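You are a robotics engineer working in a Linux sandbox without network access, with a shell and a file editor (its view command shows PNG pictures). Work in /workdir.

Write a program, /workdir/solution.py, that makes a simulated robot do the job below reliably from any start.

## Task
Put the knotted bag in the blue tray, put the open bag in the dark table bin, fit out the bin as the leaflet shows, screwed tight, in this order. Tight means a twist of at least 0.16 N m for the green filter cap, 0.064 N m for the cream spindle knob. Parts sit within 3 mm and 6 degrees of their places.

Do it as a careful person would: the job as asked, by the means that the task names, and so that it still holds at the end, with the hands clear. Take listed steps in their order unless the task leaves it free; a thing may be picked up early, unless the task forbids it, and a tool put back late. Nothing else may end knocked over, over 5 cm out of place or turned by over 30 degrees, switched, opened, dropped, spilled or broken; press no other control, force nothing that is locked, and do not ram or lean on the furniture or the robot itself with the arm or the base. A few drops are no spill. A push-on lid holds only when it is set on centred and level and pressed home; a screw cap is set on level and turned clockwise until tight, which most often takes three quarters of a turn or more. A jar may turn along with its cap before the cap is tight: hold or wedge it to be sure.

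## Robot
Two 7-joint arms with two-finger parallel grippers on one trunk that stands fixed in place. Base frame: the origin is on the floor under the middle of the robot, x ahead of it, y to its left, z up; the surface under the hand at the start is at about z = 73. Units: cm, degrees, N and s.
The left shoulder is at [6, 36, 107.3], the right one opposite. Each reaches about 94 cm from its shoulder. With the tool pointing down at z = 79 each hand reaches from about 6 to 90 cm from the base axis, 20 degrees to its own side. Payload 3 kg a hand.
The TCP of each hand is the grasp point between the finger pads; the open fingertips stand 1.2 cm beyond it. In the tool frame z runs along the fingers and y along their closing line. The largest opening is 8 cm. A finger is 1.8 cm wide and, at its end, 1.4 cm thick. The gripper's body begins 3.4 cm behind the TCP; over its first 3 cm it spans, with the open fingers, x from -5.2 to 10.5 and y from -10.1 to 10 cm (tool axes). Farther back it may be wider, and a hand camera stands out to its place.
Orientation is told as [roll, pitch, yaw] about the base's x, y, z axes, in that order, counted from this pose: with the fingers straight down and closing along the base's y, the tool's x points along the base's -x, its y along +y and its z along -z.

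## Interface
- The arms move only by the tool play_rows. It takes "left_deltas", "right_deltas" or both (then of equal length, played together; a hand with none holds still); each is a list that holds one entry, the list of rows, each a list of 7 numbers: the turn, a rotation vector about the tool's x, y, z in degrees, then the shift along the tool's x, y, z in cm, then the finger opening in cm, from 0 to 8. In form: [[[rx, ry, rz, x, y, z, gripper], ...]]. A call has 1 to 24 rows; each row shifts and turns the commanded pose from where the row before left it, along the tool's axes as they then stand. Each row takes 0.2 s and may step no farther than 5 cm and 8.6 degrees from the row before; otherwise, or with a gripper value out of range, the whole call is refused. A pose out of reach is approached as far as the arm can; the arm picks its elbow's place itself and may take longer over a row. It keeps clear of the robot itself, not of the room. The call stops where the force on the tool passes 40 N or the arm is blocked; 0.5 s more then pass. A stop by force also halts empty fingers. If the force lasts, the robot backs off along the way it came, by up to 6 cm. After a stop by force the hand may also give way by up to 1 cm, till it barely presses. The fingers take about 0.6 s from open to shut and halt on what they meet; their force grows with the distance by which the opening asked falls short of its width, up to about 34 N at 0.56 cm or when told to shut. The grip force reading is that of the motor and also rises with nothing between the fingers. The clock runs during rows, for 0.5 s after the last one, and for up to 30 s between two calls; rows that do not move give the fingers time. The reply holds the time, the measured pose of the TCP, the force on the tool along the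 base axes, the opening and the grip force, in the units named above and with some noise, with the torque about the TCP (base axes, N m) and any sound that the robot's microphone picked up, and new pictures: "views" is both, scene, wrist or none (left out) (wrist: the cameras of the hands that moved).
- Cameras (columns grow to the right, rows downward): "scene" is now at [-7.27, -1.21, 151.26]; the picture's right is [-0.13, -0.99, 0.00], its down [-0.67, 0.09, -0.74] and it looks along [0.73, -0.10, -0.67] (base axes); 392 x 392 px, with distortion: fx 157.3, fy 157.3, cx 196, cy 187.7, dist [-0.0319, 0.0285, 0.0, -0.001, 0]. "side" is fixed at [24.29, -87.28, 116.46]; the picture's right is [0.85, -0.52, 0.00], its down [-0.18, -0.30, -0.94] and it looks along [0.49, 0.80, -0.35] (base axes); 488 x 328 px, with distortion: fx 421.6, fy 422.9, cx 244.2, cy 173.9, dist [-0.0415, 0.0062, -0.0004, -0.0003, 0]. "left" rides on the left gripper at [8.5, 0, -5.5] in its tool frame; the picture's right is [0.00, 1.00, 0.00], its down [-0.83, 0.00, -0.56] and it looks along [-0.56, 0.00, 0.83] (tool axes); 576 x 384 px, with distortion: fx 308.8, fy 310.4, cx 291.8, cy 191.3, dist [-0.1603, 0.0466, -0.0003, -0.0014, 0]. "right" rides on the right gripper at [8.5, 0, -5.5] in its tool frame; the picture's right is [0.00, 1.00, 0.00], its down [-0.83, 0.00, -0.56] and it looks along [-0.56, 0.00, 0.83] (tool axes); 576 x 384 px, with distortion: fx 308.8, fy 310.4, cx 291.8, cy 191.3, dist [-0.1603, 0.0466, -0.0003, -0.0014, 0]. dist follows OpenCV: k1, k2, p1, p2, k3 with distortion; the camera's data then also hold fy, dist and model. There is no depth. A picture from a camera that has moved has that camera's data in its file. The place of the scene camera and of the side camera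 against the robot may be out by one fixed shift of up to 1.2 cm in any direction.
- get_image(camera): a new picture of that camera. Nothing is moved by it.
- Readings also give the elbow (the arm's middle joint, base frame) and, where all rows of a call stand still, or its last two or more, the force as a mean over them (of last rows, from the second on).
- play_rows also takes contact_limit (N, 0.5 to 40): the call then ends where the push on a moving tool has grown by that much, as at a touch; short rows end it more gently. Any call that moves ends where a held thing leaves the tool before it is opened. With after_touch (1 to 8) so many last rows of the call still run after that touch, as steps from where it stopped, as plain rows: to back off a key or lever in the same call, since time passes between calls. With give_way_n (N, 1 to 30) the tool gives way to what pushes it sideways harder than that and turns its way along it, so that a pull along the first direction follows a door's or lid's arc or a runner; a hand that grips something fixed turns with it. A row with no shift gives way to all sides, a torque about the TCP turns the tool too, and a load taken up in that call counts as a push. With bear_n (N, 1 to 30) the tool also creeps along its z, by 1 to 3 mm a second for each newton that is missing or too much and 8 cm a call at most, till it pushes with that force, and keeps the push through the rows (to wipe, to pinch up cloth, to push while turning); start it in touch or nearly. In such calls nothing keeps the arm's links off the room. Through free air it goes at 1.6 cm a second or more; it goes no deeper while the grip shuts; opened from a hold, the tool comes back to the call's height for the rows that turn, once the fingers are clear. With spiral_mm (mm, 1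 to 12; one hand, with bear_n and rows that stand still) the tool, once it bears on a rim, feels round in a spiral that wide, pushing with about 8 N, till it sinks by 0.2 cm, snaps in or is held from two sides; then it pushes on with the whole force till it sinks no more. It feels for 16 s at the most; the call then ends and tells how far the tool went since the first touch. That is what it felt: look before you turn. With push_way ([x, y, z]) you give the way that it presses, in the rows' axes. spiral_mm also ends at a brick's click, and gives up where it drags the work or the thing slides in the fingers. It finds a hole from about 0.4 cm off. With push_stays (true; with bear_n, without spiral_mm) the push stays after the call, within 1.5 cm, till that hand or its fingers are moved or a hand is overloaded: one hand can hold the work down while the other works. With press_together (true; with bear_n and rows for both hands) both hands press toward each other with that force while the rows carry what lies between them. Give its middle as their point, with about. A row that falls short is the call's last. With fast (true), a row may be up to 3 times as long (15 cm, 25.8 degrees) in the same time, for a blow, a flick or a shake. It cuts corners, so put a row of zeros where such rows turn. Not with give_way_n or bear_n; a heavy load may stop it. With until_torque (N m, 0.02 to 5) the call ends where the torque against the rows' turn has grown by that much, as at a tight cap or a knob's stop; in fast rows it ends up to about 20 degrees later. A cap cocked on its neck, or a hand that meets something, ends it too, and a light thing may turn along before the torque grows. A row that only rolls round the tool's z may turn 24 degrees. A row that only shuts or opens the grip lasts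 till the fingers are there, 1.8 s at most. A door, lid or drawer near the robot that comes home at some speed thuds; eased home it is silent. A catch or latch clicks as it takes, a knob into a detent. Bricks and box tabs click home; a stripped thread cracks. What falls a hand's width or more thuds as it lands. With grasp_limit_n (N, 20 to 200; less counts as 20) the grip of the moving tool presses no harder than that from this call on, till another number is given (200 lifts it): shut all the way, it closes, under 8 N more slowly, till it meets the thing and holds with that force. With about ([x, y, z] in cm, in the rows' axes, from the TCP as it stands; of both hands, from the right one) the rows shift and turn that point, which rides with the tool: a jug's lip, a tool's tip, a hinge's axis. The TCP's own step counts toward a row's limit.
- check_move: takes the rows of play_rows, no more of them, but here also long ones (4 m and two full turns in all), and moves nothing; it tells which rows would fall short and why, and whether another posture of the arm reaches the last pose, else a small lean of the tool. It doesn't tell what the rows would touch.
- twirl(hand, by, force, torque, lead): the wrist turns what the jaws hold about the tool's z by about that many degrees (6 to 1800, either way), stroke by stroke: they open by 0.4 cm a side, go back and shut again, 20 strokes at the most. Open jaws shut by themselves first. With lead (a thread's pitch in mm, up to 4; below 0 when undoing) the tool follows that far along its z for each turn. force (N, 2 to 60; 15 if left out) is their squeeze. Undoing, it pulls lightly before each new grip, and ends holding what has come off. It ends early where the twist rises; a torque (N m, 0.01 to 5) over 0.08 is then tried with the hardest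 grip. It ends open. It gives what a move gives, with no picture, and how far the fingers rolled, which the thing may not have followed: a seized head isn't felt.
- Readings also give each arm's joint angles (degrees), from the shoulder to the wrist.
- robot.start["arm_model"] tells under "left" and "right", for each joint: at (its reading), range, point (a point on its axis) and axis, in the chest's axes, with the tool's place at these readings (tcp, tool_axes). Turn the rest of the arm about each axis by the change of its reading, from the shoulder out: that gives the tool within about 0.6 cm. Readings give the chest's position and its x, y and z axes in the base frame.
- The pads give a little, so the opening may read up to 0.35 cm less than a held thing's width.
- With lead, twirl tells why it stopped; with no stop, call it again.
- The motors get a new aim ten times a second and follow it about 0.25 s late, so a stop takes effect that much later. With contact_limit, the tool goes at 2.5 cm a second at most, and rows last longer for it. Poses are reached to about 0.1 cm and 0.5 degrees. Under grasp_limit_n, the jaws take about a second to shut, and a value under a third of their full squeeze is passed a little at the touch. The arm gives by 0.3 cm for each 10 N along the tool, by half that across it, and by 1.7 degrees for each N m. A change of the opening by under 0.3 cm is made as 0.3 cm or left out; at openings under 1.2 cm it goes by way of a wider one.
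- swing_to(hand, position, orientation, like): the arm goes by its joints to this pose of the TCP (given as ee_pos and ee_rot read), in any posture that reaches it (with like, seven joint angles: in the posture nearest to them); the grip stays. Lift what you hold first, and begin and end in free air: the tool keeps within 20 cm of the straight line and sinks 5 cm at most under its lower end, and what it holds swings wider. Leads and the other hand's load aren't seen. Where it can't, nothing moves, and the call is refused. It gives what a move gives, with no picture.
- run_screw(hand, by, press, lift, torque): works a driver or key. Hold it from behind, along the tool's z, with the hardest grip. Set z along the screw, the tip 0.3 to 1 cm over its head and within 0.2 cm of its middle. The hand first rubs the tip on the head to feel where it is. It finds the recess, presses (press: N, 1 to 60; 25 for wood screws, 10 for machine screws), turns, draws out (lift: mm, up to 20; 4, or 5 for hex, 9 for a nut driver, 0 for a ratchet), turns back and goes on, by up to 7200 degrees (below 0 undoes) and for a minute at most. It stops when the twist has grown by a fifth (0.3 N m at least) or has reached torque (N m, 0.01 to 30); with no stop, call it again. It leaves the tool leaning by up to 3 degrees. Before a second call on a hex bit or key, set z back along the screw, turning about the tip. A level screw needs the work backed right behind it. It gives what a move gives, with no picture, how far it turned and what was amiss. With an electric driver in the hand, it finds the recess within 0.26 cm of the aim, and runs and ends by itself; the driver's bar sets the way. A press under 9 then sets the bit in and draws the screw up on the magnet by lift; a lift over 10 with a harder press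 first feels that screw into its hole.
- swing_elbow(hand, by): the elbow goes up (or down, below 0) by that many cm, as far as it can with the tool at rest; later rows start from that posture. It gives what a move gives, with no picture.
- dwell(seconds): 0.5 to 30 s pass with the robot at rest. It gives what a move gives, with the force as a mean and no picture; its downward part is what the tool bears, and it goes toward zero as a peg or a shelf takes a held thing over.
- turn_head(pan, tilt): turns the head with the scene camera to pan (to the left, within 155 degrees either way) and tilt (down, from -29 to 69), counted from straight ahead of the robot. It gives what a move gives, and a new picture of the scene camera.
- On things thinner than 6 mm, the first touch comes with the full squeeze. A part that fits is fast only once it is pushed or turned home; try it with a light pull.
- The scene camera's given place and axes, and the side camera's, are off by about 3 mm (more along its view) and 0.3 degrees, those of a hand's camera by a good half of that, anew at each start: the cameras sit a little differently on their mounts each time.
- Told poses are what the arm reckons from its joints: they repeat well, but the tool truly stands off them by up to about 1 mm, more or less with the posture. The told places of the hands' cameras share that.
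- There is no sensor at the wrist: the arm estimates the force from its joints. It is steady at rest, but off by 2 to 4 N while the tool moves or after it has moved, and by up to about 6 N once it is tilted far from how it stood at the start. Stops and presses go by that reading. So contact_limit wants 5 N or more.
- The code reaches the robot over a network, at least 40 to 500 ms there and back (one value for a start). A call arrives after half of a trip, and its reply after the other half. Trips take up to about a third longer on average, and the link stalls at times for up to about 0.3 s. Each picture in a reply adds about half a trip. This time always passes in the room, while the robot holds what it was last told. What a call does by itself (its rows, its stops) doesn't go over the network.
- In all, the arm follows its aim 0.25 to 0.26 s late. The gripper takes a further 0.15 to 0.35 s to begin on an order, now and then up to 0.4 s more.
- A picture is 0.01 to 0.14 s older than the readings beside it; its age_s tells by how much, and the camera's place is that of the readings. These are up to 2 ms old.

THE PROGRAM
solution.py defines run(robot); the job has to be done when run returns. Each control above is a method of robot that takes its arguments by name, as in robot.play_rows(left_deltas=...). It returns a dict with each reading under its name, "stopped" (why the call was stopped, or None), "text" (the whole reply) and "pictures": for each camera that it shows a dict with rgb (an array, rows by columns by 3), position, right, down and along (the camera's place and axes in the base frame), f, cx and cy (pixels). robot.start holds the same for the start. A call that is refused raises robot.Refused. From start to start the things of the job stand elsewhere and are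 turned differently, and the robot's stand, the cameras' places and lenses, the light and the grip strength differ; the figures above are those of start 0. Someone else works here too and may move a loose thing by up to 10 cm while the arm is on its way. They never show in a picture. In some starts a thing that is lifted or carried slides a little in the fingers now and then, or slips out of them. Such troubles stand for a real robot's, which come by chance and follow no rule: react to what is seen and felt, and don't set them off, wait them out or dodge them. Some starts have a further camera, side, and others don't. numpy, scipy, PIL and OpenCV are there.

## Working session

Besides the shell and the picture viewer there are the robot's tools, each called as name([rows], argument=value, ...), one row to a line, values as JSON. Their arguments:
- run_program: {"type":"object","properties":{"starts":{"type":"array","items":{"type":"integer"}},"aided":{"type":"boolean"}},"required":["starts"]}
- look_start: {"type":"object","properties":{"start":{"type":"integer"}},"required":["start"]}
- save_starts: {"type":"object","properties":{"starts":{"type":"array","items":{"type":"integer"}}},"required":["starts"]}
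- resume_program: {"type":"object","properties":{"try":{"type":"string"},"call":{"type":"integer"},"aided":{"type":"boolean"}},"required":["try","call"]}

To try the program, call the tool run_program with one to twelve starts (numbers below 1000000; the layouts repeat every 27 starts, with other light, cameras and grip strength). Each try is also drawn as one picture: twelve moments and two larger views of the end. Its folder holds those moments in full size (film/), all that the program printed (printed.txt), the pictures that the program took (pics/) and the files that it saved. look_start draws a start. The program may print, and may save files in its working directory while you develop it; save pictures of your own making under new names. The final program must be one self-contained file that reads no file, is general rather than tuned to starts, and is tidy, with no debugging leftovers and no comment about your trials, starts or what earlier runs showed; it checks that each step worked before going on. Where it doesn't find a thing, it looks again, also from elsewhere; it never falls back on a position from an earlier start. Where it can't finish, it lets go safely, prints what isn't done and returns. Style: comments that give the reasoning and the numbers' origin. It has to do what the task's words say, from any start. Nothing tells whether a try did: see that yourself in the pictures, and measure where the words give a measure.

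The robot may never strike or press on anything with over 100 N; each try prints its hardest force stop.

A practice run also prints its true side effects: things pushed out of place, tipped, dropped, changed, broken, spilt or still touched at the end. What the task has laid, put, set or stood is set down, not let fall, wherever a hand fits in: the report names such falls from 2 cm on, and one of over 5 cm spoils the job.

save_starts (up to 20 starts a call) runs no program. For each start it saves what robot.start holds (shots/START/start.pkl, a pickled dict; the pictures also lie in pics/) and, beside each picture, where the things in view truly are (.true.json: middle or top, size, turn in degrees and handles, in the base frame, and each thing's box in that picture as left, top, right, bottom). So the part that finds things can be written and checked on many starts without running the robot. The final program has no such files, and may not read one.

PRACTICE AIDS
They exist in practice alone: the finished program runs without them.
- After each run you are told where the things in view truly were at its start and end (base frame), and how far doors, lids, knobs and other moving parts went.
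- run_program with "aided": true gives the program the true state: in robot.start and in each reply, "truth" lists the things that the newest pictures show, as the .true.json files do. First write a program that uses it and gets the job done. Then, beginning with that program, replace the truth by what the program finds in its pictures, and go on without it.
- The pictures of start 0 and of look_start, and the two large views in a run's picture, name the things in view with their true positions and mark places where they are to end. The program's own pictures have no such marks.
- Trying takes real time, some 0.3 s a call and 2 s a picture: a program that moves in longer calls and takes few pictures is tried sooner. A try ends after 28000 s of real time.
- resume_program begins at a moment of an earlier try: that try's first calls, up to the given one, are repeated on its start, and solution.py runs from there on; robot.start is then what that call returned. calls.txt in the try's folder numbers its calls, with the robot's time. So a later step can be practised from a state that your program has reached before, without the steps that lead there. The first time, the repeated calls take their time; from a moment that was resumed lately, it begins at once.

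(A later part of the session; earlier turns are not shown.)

View /workdir/v/lay.png

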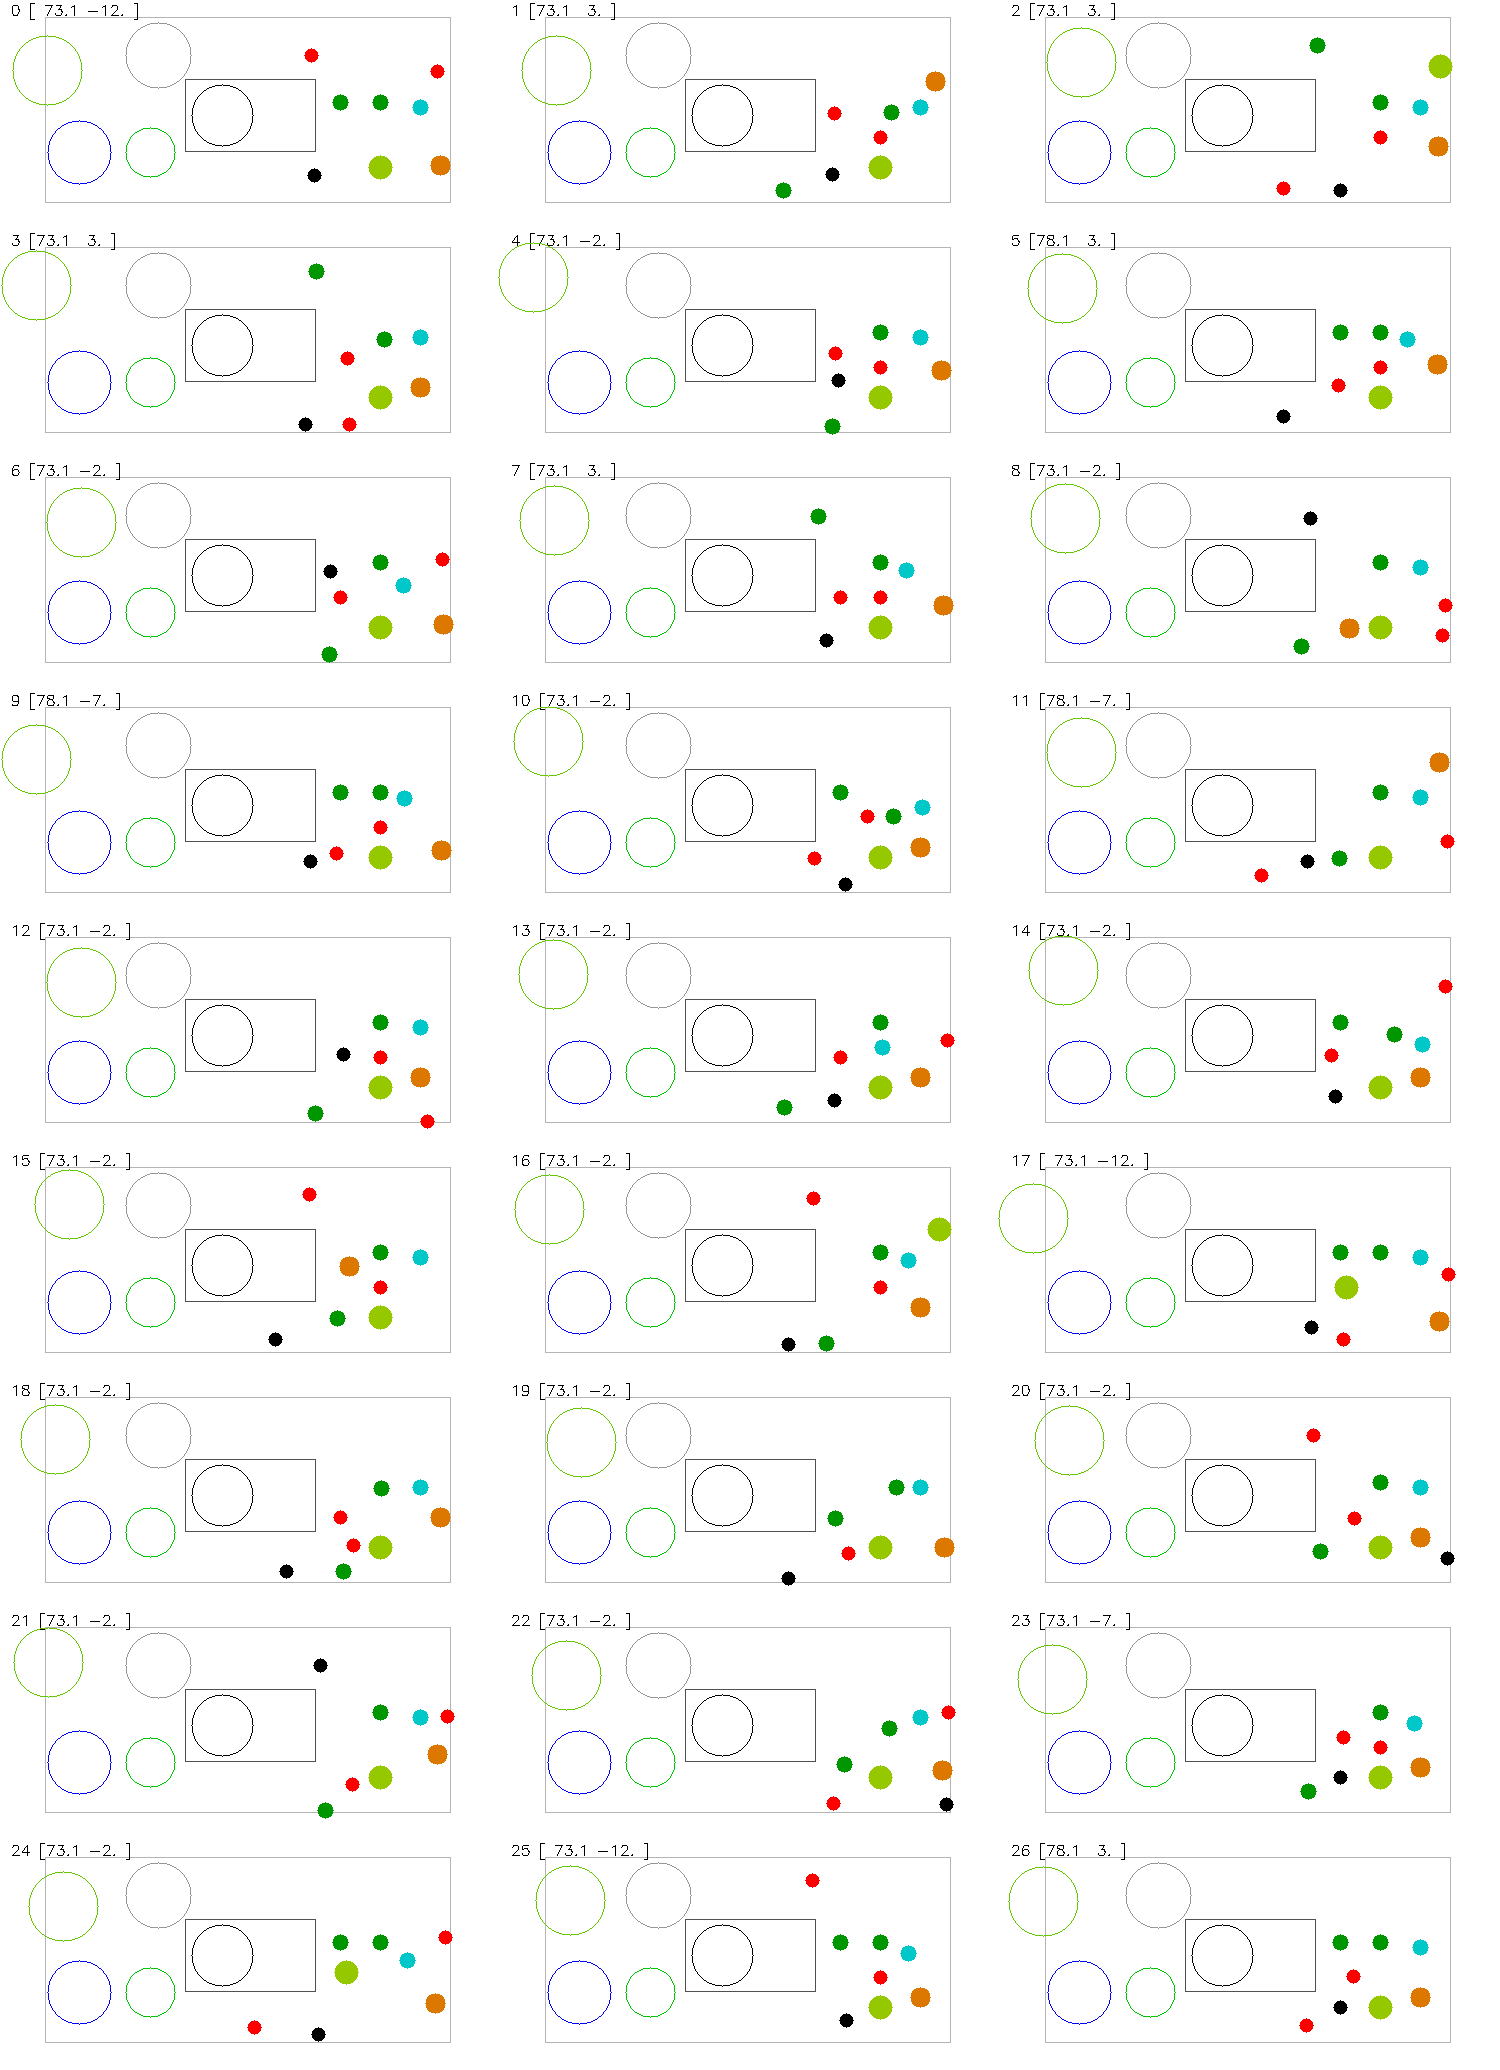

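```bash
cd /workdir; cat > dev/base.py <<'E'
import numpy as np, cv2, time, pickle, json
from scipy.spatial.transform import Rotation as Rot
DOWN=np.diag([-1.,1.,-1.])
def rot_of(rpy): return Rot.from_euler('xyz',rpy,degrees=True).as_matrix()@DOWN
def rpy_of(R): return Rot.from_matrix(R@DOWN).as_euler('xyz',degrees=True)
class Bot:
    def __init__(s,robot):
        s.r=robot; s.last=robot.start; s.grip={h:8.0 for h in('left','right')}
    def pose(s,h): return np.array(s.last[h+'_ee_pos'],float),rot_of(s.last[h+'_ee_rot'])
    def rows(s,h,way,step=4.0,ang=8.0):
        p,R=s.pose(h); out=[]
        for q,Q in way:
            q=np.array(q,float)
            rv=Rot.from_matrix(R.T@Q).as_rotvec(degrees=True)
            n=int(max(1,np.ceil(np.linalg.norm(q-p)/step),np.ceil(np.linalg.norm(rv)/ang)))
            d=(q-p)/n
            for i in range(n):
                out.append([*(rv/n),*(R.T@d),s.grip[h]])
                R=R@Rot.from_rotvec(rv/n,degrees=True).as_matrix()
            p=q
        return [[float(x) for x in r] for r in out]
    def play(s,h,rows,**k):
        for i in range(0,len(rows),24):
            kk=dict(k)
            if i+24<len(rows): kk.pop('views',None)
            s.last=s.r.play_rows(**{h+'_deltas':[rows[i:i+24]]},**kk)
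            if s.last['stopped']: print('STOP',s.last['stopped']); break
        return s.last
    def go(s,h,p,R,step=4.0,**k):
        r=s.play(h,s.rows(h,[(p,R)],step),**k)
        q,Q=s.pose(h)
        print('go',h,np.round(p,2),'err',np.round(q-p,2),np.round(Rot.from_matrix(R.T@Q).as_rotvec(degrees=True),2),r[h+'_ft_force'],r['clock'])
        return r
    def pic(s,h):
        r=s.r.get_image(camera=h); return r['pictures'][h]
CAM=np.array([8.5,0,-5.5]); ALONG=np.array([-0.562,0,0.827])
def look_pose(target,dist,pitch,yaw):
    R=rot_of([0,pitch,yaw])
    return np.array(target)-R@(ALONG*dist+CAM),R
E
cat > dev/e1.py <<'E'
def run(robot):
    b=Bot(robot)
    print([m for m in dir(robot) if not m.startswith('_')])
    def L(h,t,d,pitch,yaw):
        p,R=look_pose(t,d,pitch,yaw); r=b.go(h,p,R,views='wrist'); return r
    r=L('right',[105,-20,92],36,-25,0)
    print(r['text']); print([k for k in r])
    r=robot.get_image(camera='right'); print(r['text'],[k for k in r])
    L('right',[107,-14,96],21,-25,0)
    L('right',[106,-28,96],21,-25,0)
    L('right',[102,-30,85],21,-15,0)
    L('right',[102,-24,87],23,-8,0)
    b.go('right',[70,-35,105],rot_of([0,0,0]))
    b.go('left',[85,5,105],rot_of([0,0,0]))
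    L('left',[104,-8,86],21,-8,-20)
    b.go('left',[80,15,105],rot_of([0,0,0]))
E
cat dev/base.py dev/e1.py > solution.py
```

```text
(no output)
```

run_program(starts=[0], aided=true)

```text
start 0: the program ran to its end; ended at 16 s after 10 calls; force stops 0; side effects: none; picture: runs/003_start0/film.png
truly, at the start (base frame, cm): knotted bag middle [73.1, -6.5, 83.8], turned -90.0 degrees; carry tray top [65.6, 22.2, 74.3], turned -90.0 degrees; open bag middle [65.6, 8.0, 78.6]; green rim ring middle [81.9, 28.6, 75.0], turned -84.0 degrees; cream bin lid middle [85.1, 6.3, 75.7], turned -90.0 degrees; charcoal filter middle [60.9, -24.8, 75.0], turned 73.0 degrees; small bag roll middle [75.6, -30.0, 77.0], turned -90.0 degrees; small bag roll middle [75.6, -38.0, 77.0], turned -90.0 degrees; round wooden brush middle [62.9, -50.0, 77.7], turned 50.0 degrees; small scent bottle middle [74.6, -46.0, 78.8], turned -90.0 degrees; green filter cap middle [62.6, -38.0, 75.2], turned -90.0 degrees; cream spindle knob middle [85.0, -24.3, 74.8], turned 111.0 degrees; cream spindle knob middle [81.7, -49.4, 74.8], turned -124.0 degrees; blue tray middle [65.6, 22.2, 75.6], turned -90.0 degrees; dark table bin middle [73.1, -12.0, 81.2], turned -90.0 degrees; beige work board middle [74.1, -11.5, 73.4], turned -90.0 degrees
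truly, at the end (base frame, cm): knotted bag middle [73.1, -6.5, 83.8], turned -90.0 degrees; carry tray top [65.6, 22.2, 74.3], turned -90.0 degrees; open bag middle [65.6, 8.0, 78.6]; dark table bin top [73.1, -6.5, 75.5], turned -90.0 degrees; green rim ring middle [81.9, 28.6, 75.0], turned -84.0 degrees; cream bin lid middle [85.1, 6.3, 75.7], turned -90.0 degrees; charcoal filter middle [60.9, -24.8, 75.0], turned 73.0 degrees; small bag roll middle [75.6, -30.0, 77.0], turned -90.0 degrees; small bag roll middle [75.6, -38.0, 77.0], turned -90.0 degrees; round wooden brush middle [62.9, -50.0, 77.7], turned 50.0 degrees; small scent bottle middle [74.6, -46.0, 78.8], turned -90.0 degrees; green filter cap middle [62.6, -38.0, 75.2], turned -90.0 degrees; cream spindle knob middle [85.0, -24.3, 74.8], turned 111.0 degrees; cream spindle knob middle [81.7, -49.4, 74.8], turned -124.0 degrees; blue tray middle [65.6, 22.2, 75.6], turned -90.0 degrees; dark table bin middle [73.1, -12.0, 81.2], turned -90.0 degrees
['Refused', 'start']
go right [ 84.11 -20.   109.04] err [-0.01 -0.11  0.07] [-0.2  0.1  0. ] [-0.3, -0.6, -2.0] 2.8
clock: 2.8
left_ee_pos: [65.64, 15.94, 99.58]
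left_ee_rot: [0.0, 0.0, 0.0]
left_ft_force: [1.0, -0.2, 0.6]
left_wrist_torque: [-0.14, 0.05, -0.11]
left_gripper_width: 7.99
left_grip_force: 0.0
left_joint angles: [12.4, 18.2, 6.8, 105.8, -2.5, 56.2, 20.3]
left_elbow: [23.01, 31.29, 134.8]
right_ee_pos: [84.1, -20.11, 109.11]
right_ee_rot: [0.2, -24.9, 0.0]
right_ft_force: [-0.3, -0.6, -2.0]
right_wrist_torque: [0.02, -0.18, -0.12]
right_gripper_width: 7.99
right_grip_force: 0.0
right_joint angles: [10.1, 33.1, 2.9, 76.2, -8.9, 46.5, 16.9]
right_elbow: [29.69, -31.38, 129.28]
right joints allow a turn about the tool's z of: [110.0, -240.0]
chest position: [-0.01, -0.0, 107.3]
chest axes: [[1.0, 0.0, 0.0], [0.0, 1.0, 0.0], [0.0, 0.0, 1.0]]
head pan, tilt: [-7.6, 42.4]
['stopped', 'text', 'clock', 'left_ee_pos', 'left_ee_rot', 'left_ft_force', 'left_wrist_torque', 'left_gripper_width', 'left_grip_force', 'left_joint angles', 'left_elbow', 'right_ee_pos', 'right_ee_rot', 'right_ft_force', 'right_wrist_torque', 'right_gripper_width', 'right_grip_force', 'right_joint angles', 'right_elbow', "right joints allow a turn about the tool's z of", 'chest position', 'chest axes', 'head pan, tilt', 'truth', 'pictures']
taken ['stopped', 'text', 'taken', 'truth', 'pictures']
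go right [ 98.99 -14.   105.36] err [-8.14 -3.26  1.9 ] [-0.07 -0.2   0.27] [1.6, 0.0, 1.4] 5.3
go right [ 97.99 -28.   105.36] err [-7.06 10.38  1.82] [-0.07 -0.1   0.27] [-0.3, 1.2, -0.1] 6.2
go right [ 95.74 -30.    95.61] err [-4.63 11.56 10.85] [ 0.  -9.5  0. ] [1.9, -1.2, 0.2] 7.2
go right [ 95.74 -24.    99.77] err [-4.62  5.4   6.5 ] [  0.  -16.3   0. ] [0.5, 0.7, 0.2] 8.1
go right [ 70 -35 105] err [0.05 0.11 0.02] [ 0.1 -0.2 -0.2] [1.6, -0.2, 1.4] 11.4
go left [ 85   5 105] err [-5.39  3.05 -1.58] [0. 0. 0.] [-0.1, -0.3, 0.5] 13.4
go left [99.38 -6.32 97.29] err [-19.77  14.39   6.16] [ -1.4    7.92 -19.97] [0.0, 0.2, 0.6] 14.2
go left [ 80  15 105] err [ 0.04 -0.14 -0.09] [0.1 0.  0.1] [0.8, 0.8, 0.4] 15.4
```

```bash
cd /workdir; ls runs/003_start0 runs/003_start0/pics; cat runs/003_start0/calls.txt | cut -c1-400; python3 -c "
from PIL import Image
import glob
f=sorted(glob.glob('runs/003_start0/pics/*right.png'));print(f)
a=Image.open(f[3]);a.rotate(180).resize((a.width*3,a.height*3),Image.LANCZOS).save('v/b.png')
"
```

```text
runs/003_start0:
calls.txt
film
film.png
pics
printed.txt
solution.py

runs/003_start0/pics:
000_left.json
000_left.png
000_right.json
000_right.png
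000_scene.json
000_scene.png
000_side.json
000_side.png
001_right.json
001_right.png
002_right.json
002_right.png
003_right.json
003_right.png
005_right.json
005_right.png
006_right.json
006_right.png
007_right.json
007_right.png
011_left.json
011_left.png
1 2.8 s play_rows
2 3.0 s get_image
3 5.3 s play_rows
4 6.2 s play_rows
5 7.2 s play_rows
6 8.1 s play_rows
7 11.4 s play_rows
8 13.4 s play_rows
9 14.2 s play_rows
10 15.4 s play_rows
['runs/003_start0/pics/000_right.png', 'runs/003_start0/pics/001_right.png', 'runs/003_start0/pics/002_right.png', 'runs/003_start0/pics/003_right.png', 'runs/003_start0/pics/005_right.png', 'runs/003_start0/pics/006_right.png', 'runs/003_start0/pics/007_right.png']
```

View /workdir/v/b.png

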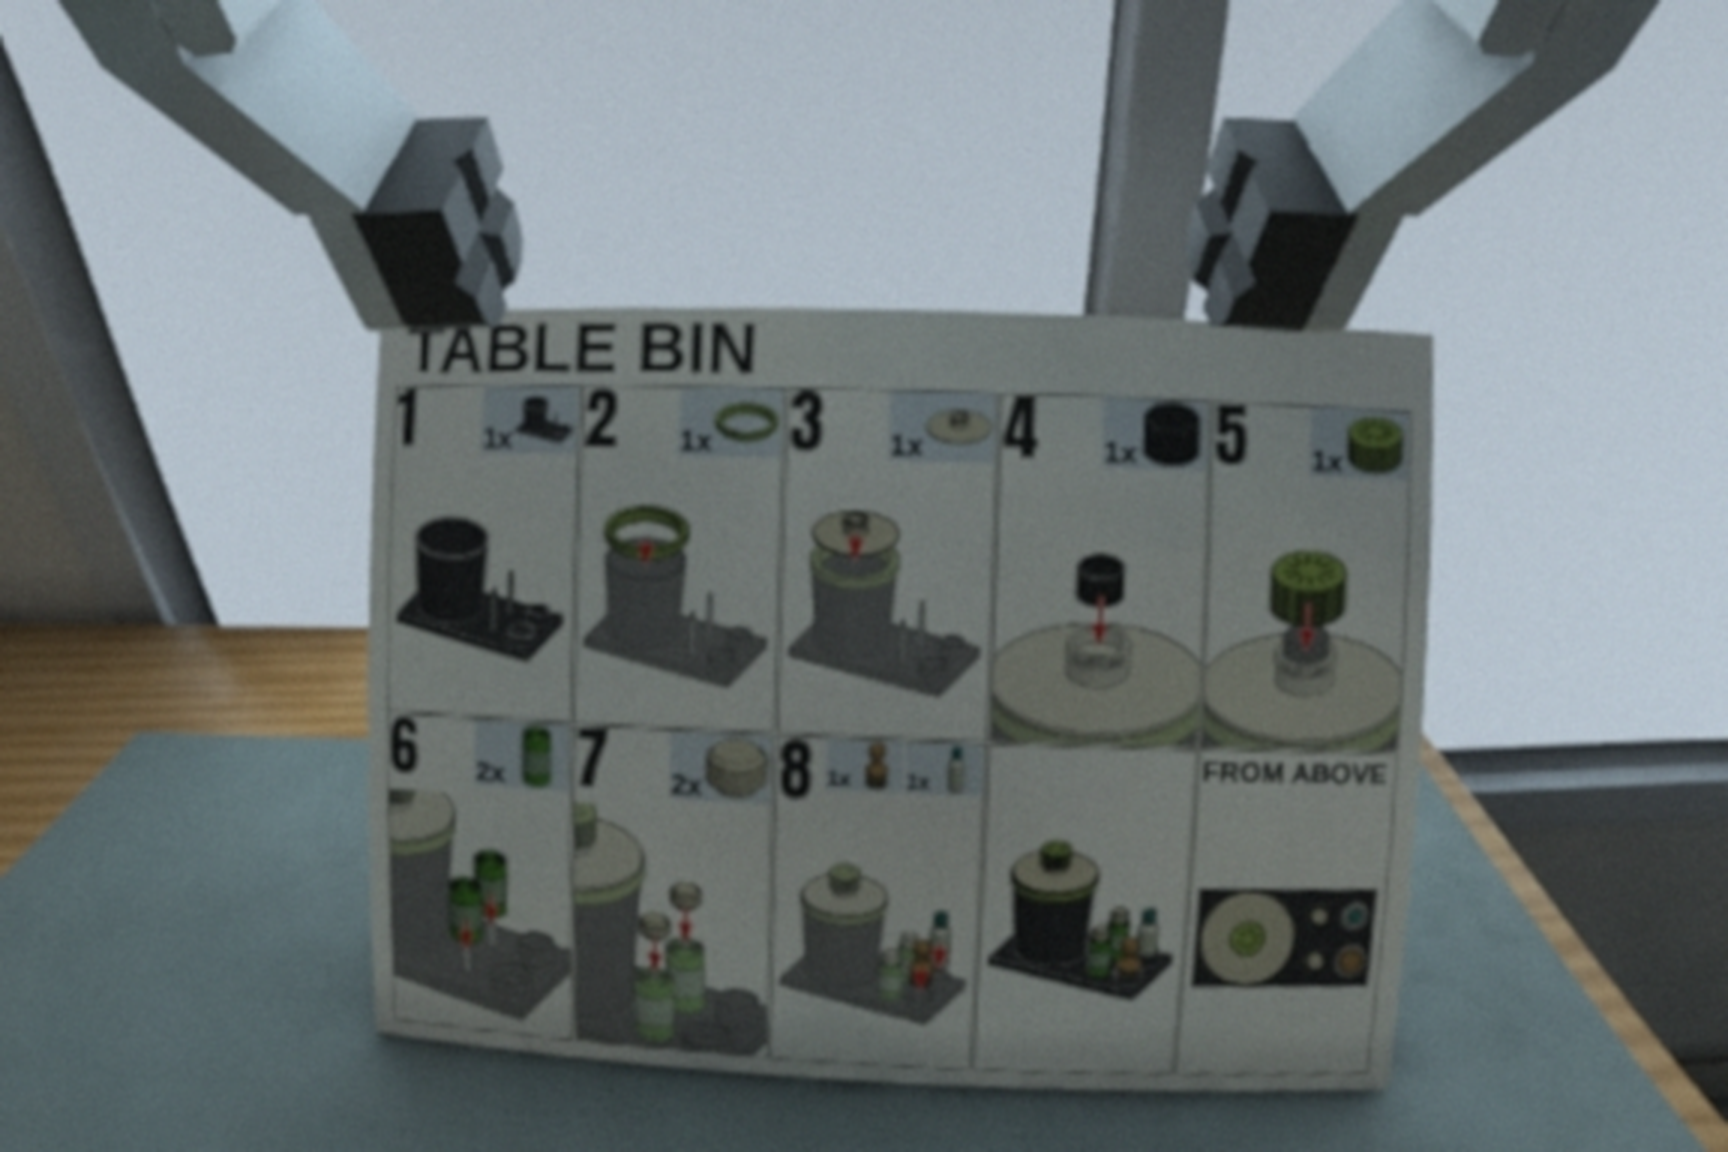

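```bash
cd /workdir; cat > dev/e2.py <<'E'
def run(robot):
    b=Bot(robot)
    def L(h,t,d,pitch,yaw):
        p,R=look_pose(t,d,pitch,yaw); r=b.go(h,p,R,views='wrist'); return r
    b.go('left',[60,15,105],rot_of([0,0,0]))
    L('right',[60,15,112],32,-55.8,90)
    b.go('left',[60,15,105],rot_of([0,0,-90])); b.pic('right')
    b.go('left',[60,15,105],rot_of([0,0,-45])); b.pic('right')
    b.grip['left']=0
    r=b.go('left',[60,15,105],rot_of([0,0,90])); b.pic('right'); print(r['text'])
    b.pic('left')
    b.grip['left']=8
    b.go('left',[60,35,105],rot_of([0,0,0]))
    b.go('right',[60,-25,105],rot_of([0,0,0]))
    L('right',[73.1,-18,79],20,0,0)
    L('right',[73.1,-18,82],22,-35,0)
    b.go('right',[65,-25,100],rot_of([0,0,0]))
    L('right',[73.1,-16,82],24,-20,90)
    L('right',[73.1,-18,78],26,10,90)
    L('right',[73.1,-6.5,88],22,20,90)
    L('right',[73.1,-6.5,90],22,-30,70)
    b.go('right',[65,-35,100],rot_of([0,0,0]))
    L('right',[75.6,-41,78],19,-25,0)
    L('right',[62.6,-45,77],19,-25,0)
    b.go('right',[55,-35,100],rot_of([0,0,0]))
    L('left',[81.9,28.6,75],21,-10,0)
    L('left',[85.1,6.3,76],20,-15,-70)
    b.go('left',[70,20,100],rot_of([0,0,0]))
    L('left',[65.6,8,82],22,0,0)
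    L('left',[65.6,8,80],24,-30,0)
    L('left',[65.6,22,76],24,-20,0)
E
cat dev/base.py dev/e2.py > solution.py
cat > dev/mont.py <<'E'
import sys,glob
from PIL import Image,ImageDraw
def mont(files,out,cols=2,sc=1.3,crop=None):
    ims=[]
    for f in files:
        a=Image.open(f).convert('RGB')
        if 'left' in f.split('/')[-1] or 'right' in f.split('/')[-1]: a=a.rotate(180)
        if crop: a=a.crop(crop)
        a=a.resize((int(a.width*sc),int(a.height*sc)),Image.LANCZOS)
        ImageDraw.Draw(a).text((3,3),'/'.join(f.split('/')[-3::2]),fill=(255,255,0)); ims.append(a)
    w=max(a.width for a in ims);h=max(a.height for a in ims)
    M=Image.new('RGB',(w*cols,h*((len(ims)+cols-1)//cols)))
    for i,a in enumerate(ims): M.paste(a,(w*(i%cols),h*(i//cols)))
    M.save(out)
if __name__=='__main__':
    mont(sys.argv[4:],sys.argv[1],int(sys.argv[2]),float(sys.argv[3]))
E
```

```text
(no output)
```

run_program(starts=[0], aided=true)

```text
start 0: the program ran to its end; ended at 55 s after 28 calls; force stops 0; side effects: none; picture: runs/004_start0/film.png
truly, at the start (base frame, cm): knotted bag middle [73.1, -6.5, 83.8], turned -90.0 degrees; carry tray top [65.6, 22.2, 74.3], turned -90.0 degrees; open bag middle [65.6, 8.0, 78.6]; green rim ring middle [81.9, 28.6, 75.0], turned -84.0 degrees; cream bin lid middle [85.1, 6.3, 75.7], turned -90.0 degrees; charcoal filter middle [60.9, -24.8, 75.0], turned 73.0 degrees; small bag roll middle [75.6, -30.0, 77.0], turned -90.0 degrees; small bag roll middle [75.6, -38.0, 77.0], turned -90.0 degrees; round wooden brush middle [62.9, -50.0, 77.7], turned 50.0 degrees; small scent bottle middle [74.6, -46.0, 78.8], turned -90.0 degrees; green filter cap middle [62.6, -38.0, 75.2], turned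 -90.0 degrees; cream spindle knob middle [85.0, -24.3, 74.8], turned 111.0 degrees; cream spindle knob middle [81.7, -49.4, 74.8], turned -124.0 degrees; blue tray middle [65.6, 22.2, 75.6], turned -90.0 degrees; dark table bin middle [73.1, -12.0, 81.2], turned -90.0 degrees; beige work board middle [74.1, -11.5, 73.4], turned -90.0 degrees
truly, at the end (base frame, cm): knotted bag middle [73.1, -6.5, 83.8], turned -90.0 degrees; carry tray top [65.6, 22.2, 74.3], turned -90.0 degrees; open bag middle [65.6, 8.0, 78.6]; green rim ring middle [81.9, 28.6, 75.0], turned -84.0 degrees; cream bin lid middle [85.1, 6.3, 75.7], turned -90.0 degrees; charcoal filter middle [60.9, -24.8, 75.0], turned 73.0 degrees; small bag roll middle [75.6, -30.0, 77.0], turned -90.0 degrees; small bag roll middle [75.6, -38.0, 77.0], turned -90.0 degrees; round wooden brush middle [62.9, -50.0, 77.7], turned 50.0 degrees; small scent bottle middle [74.6, -46.0, 78.8], turned -90.0 degrees; green filter cap middle [62.6, -38.0, 75.2], turned -90.0 degrees; cream spindle knob middle [85.0, -24.3, 74.8], turned 111.0 degrees; cream spindle knob middle [81.7, -49.4, 74.8], turned -124.0 degrees; blue tray middle [65.6, 22.2, 75.6], turned -90.0 degrees; dark table bin middle [73.1, -12.0, 81.2], turned -90.0 degrees; beige work board middle [74.1, -11.5, 73.4], turned -90.0 degrees
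] 13.7
clock: 13.7
left_ee_pos: [60.01, 15.04, 105.05]
left_ee_rot: [-0.1, -0.1, 89.7]
left_ft_force: [-0.1, 0.3, 1.3]
left_wrist_torque: [-0.04, 0.05, -0.04]
left_gripper_width: 0.0
left_grip_force: 24.2
left_joint angles: [17.2, 6.5, 4.2, 113.6, -0.7, 60.0, 111.4]
left_elbow: [17.0, 32.0, 137.8]
right_ee_pos: [60.0, -7.66, 115.93]
right_ee_rot: [0.3, -55.8, 89.7]
right_ft_force: [4.1, -2.2, 3.5]
right_wrist_torque: [-0.16, 0.06, 0.25]
right_gripper_width: 7.99
right_grip_force: 0.1
right_joint angles: [15.8, 1.4, -0.5, 114.4, 62.7, 63.9, -104.5]
right_elbow: [14.71, -33.6, 138.71]
left joints allow a turn about the tool's z of: [320.0, 0.0]
chest position: [-0.01, -0.0, 107.3]
chest axes: [[1.0, 0.0, 0.0], [0.0, 1.0, 0.0], [0.0, 0.0, 1.0]]
head pan, tilt: [-7.6, 42.4]
go left [ 60  35 105] err [-0.06 -0.06 -0.11] [ 0.2 -0.2  0.1] [0.9, -1.0, 0.7] 17.0
go right [ 60 -25 105] err [ 0.07 -0.07  0.1 ] [ 0.  -0.3  0.1] [1.9, 2.7, 0.9] 20.2
go right [ 70.36 -18.    90.04] err [-0.09  0.07 -0.05] [-0.1  0.3 -0.1] [2.0, 0.6, 0.5] 21.9
go right [ 62.65 -18.    90.18] err [-0.   -0.09 -0.  ] [-0.09 -0.    0.16] [2.3, 2.0, 0.7] 23.7
go right [ 65 -25 100] err [0.01 0.14 0.05] [ 0.2 -0.  -0.2] [3.3, 0.4, 0.5] 25.7
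go right [ 73.1  -25.59  93.78] err [ 0.    0.05 -0.01] [ 0.13  0.3  -0.47] [0.6, 0.5, 1.9] 28.7
go right [ 73.1  -21.24  94.82] err [ 0.04 -0.11 -0.04] [-0.35 -0.    0.3 ] [0.8, 0.7, -2.4] 30.4
go right [ 73.1   -5.79 101.25] err [-0.01  0.01  0.02] [ 0.17 -0.1  -0.19] [0.0, 2.8, -2.0] 32.9
go right [ 69.78 -15.61  99.06] err [-0.04 -0.02 -0.  ] [ 0.05 -0.    0.09] [3.2, 1.2, 3.6] 35.0
go right [ 65 -35 100] err [0.   0.07 0.02] [0.3 0.  0.1] [2.1, 1.8, -0.5] 38.5
go right [ 69.31 -41.    86.34] err [-0.09  0.06 -0.08] [-0.13 -0.    0.36] [0.7, 1.4, -0.5] 40.1
go right [ 56.31 -45.    85.34] err [ 0.11  0.   -0.01] [-0.18 -0.2  -0.18] [0.3, 0.8, 1.1] 41.5
go right [ 55 -35 100] err [-0.03 -0.04  0.07] [0.2 0.  0.2] [1.5, 0.2, -1.2] 43.2
go left [76.59 28.6  86.11] err [-0.02 -0.01 -0.04] [0.12 0.   0.1 ] [0.4, 0.3, 0.4] 45.4
go left [83.22 11.47 85.95] err [0.01 0.05 0.06] [0. 0. 0.] [0.4, -0.7, -0.6] 47.9
go left [ 70  20 100] err [-0.03  0.01 -0.07] [-0.2 -0.2 -0.2] [0.8, 0.9, 0.1] 50.4
go left [61.74  8.   94.69] err [-0.03 -0.01  0.04] [-0.2 -0.1 -0.1] [0.8, 2.0, 0.4] 51.8
go left [54.11  8.   89.93] err [0.   0.02 0.12] [0.75 0.   0.09] [0.3, 0.3, 1.1] 53.3
go left [56.01 22.   87.78] err [-0.14  0.02 -0.03] [-0.17  0.1   0.09] [0.8, -0.4, 1.6] 54.8
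```

```bash
cd /workdir; ls runs/004_start0/pics/*.png | xargs -n1 basename | tr '\n' ' '; F=($(ls runs/004_start0/pics/*.png | grep -v /000)); python3 dev/mont.py v/a.png 2 1.4 ${F[@]:0:4}; python3 dev/mont.py v/b.png 2 1.4 ${F[@]:5:6}; python3 dev/mont.py v/c.png 2 1.4 ${F[@]:11:6}
```

```text
000_left.png 000_right.png 000_scene.png 000_side.png 002_right.png 005_right.png 007_right.png 010_right.png 011_left.png 015_right.png 016_right.png 019_right.png 020_right.png 021_right.png 023_right.png 026_right.png 027_right.png 029_left.png 031_left.png 033_left.png 035_left.png 036_left.png 
```

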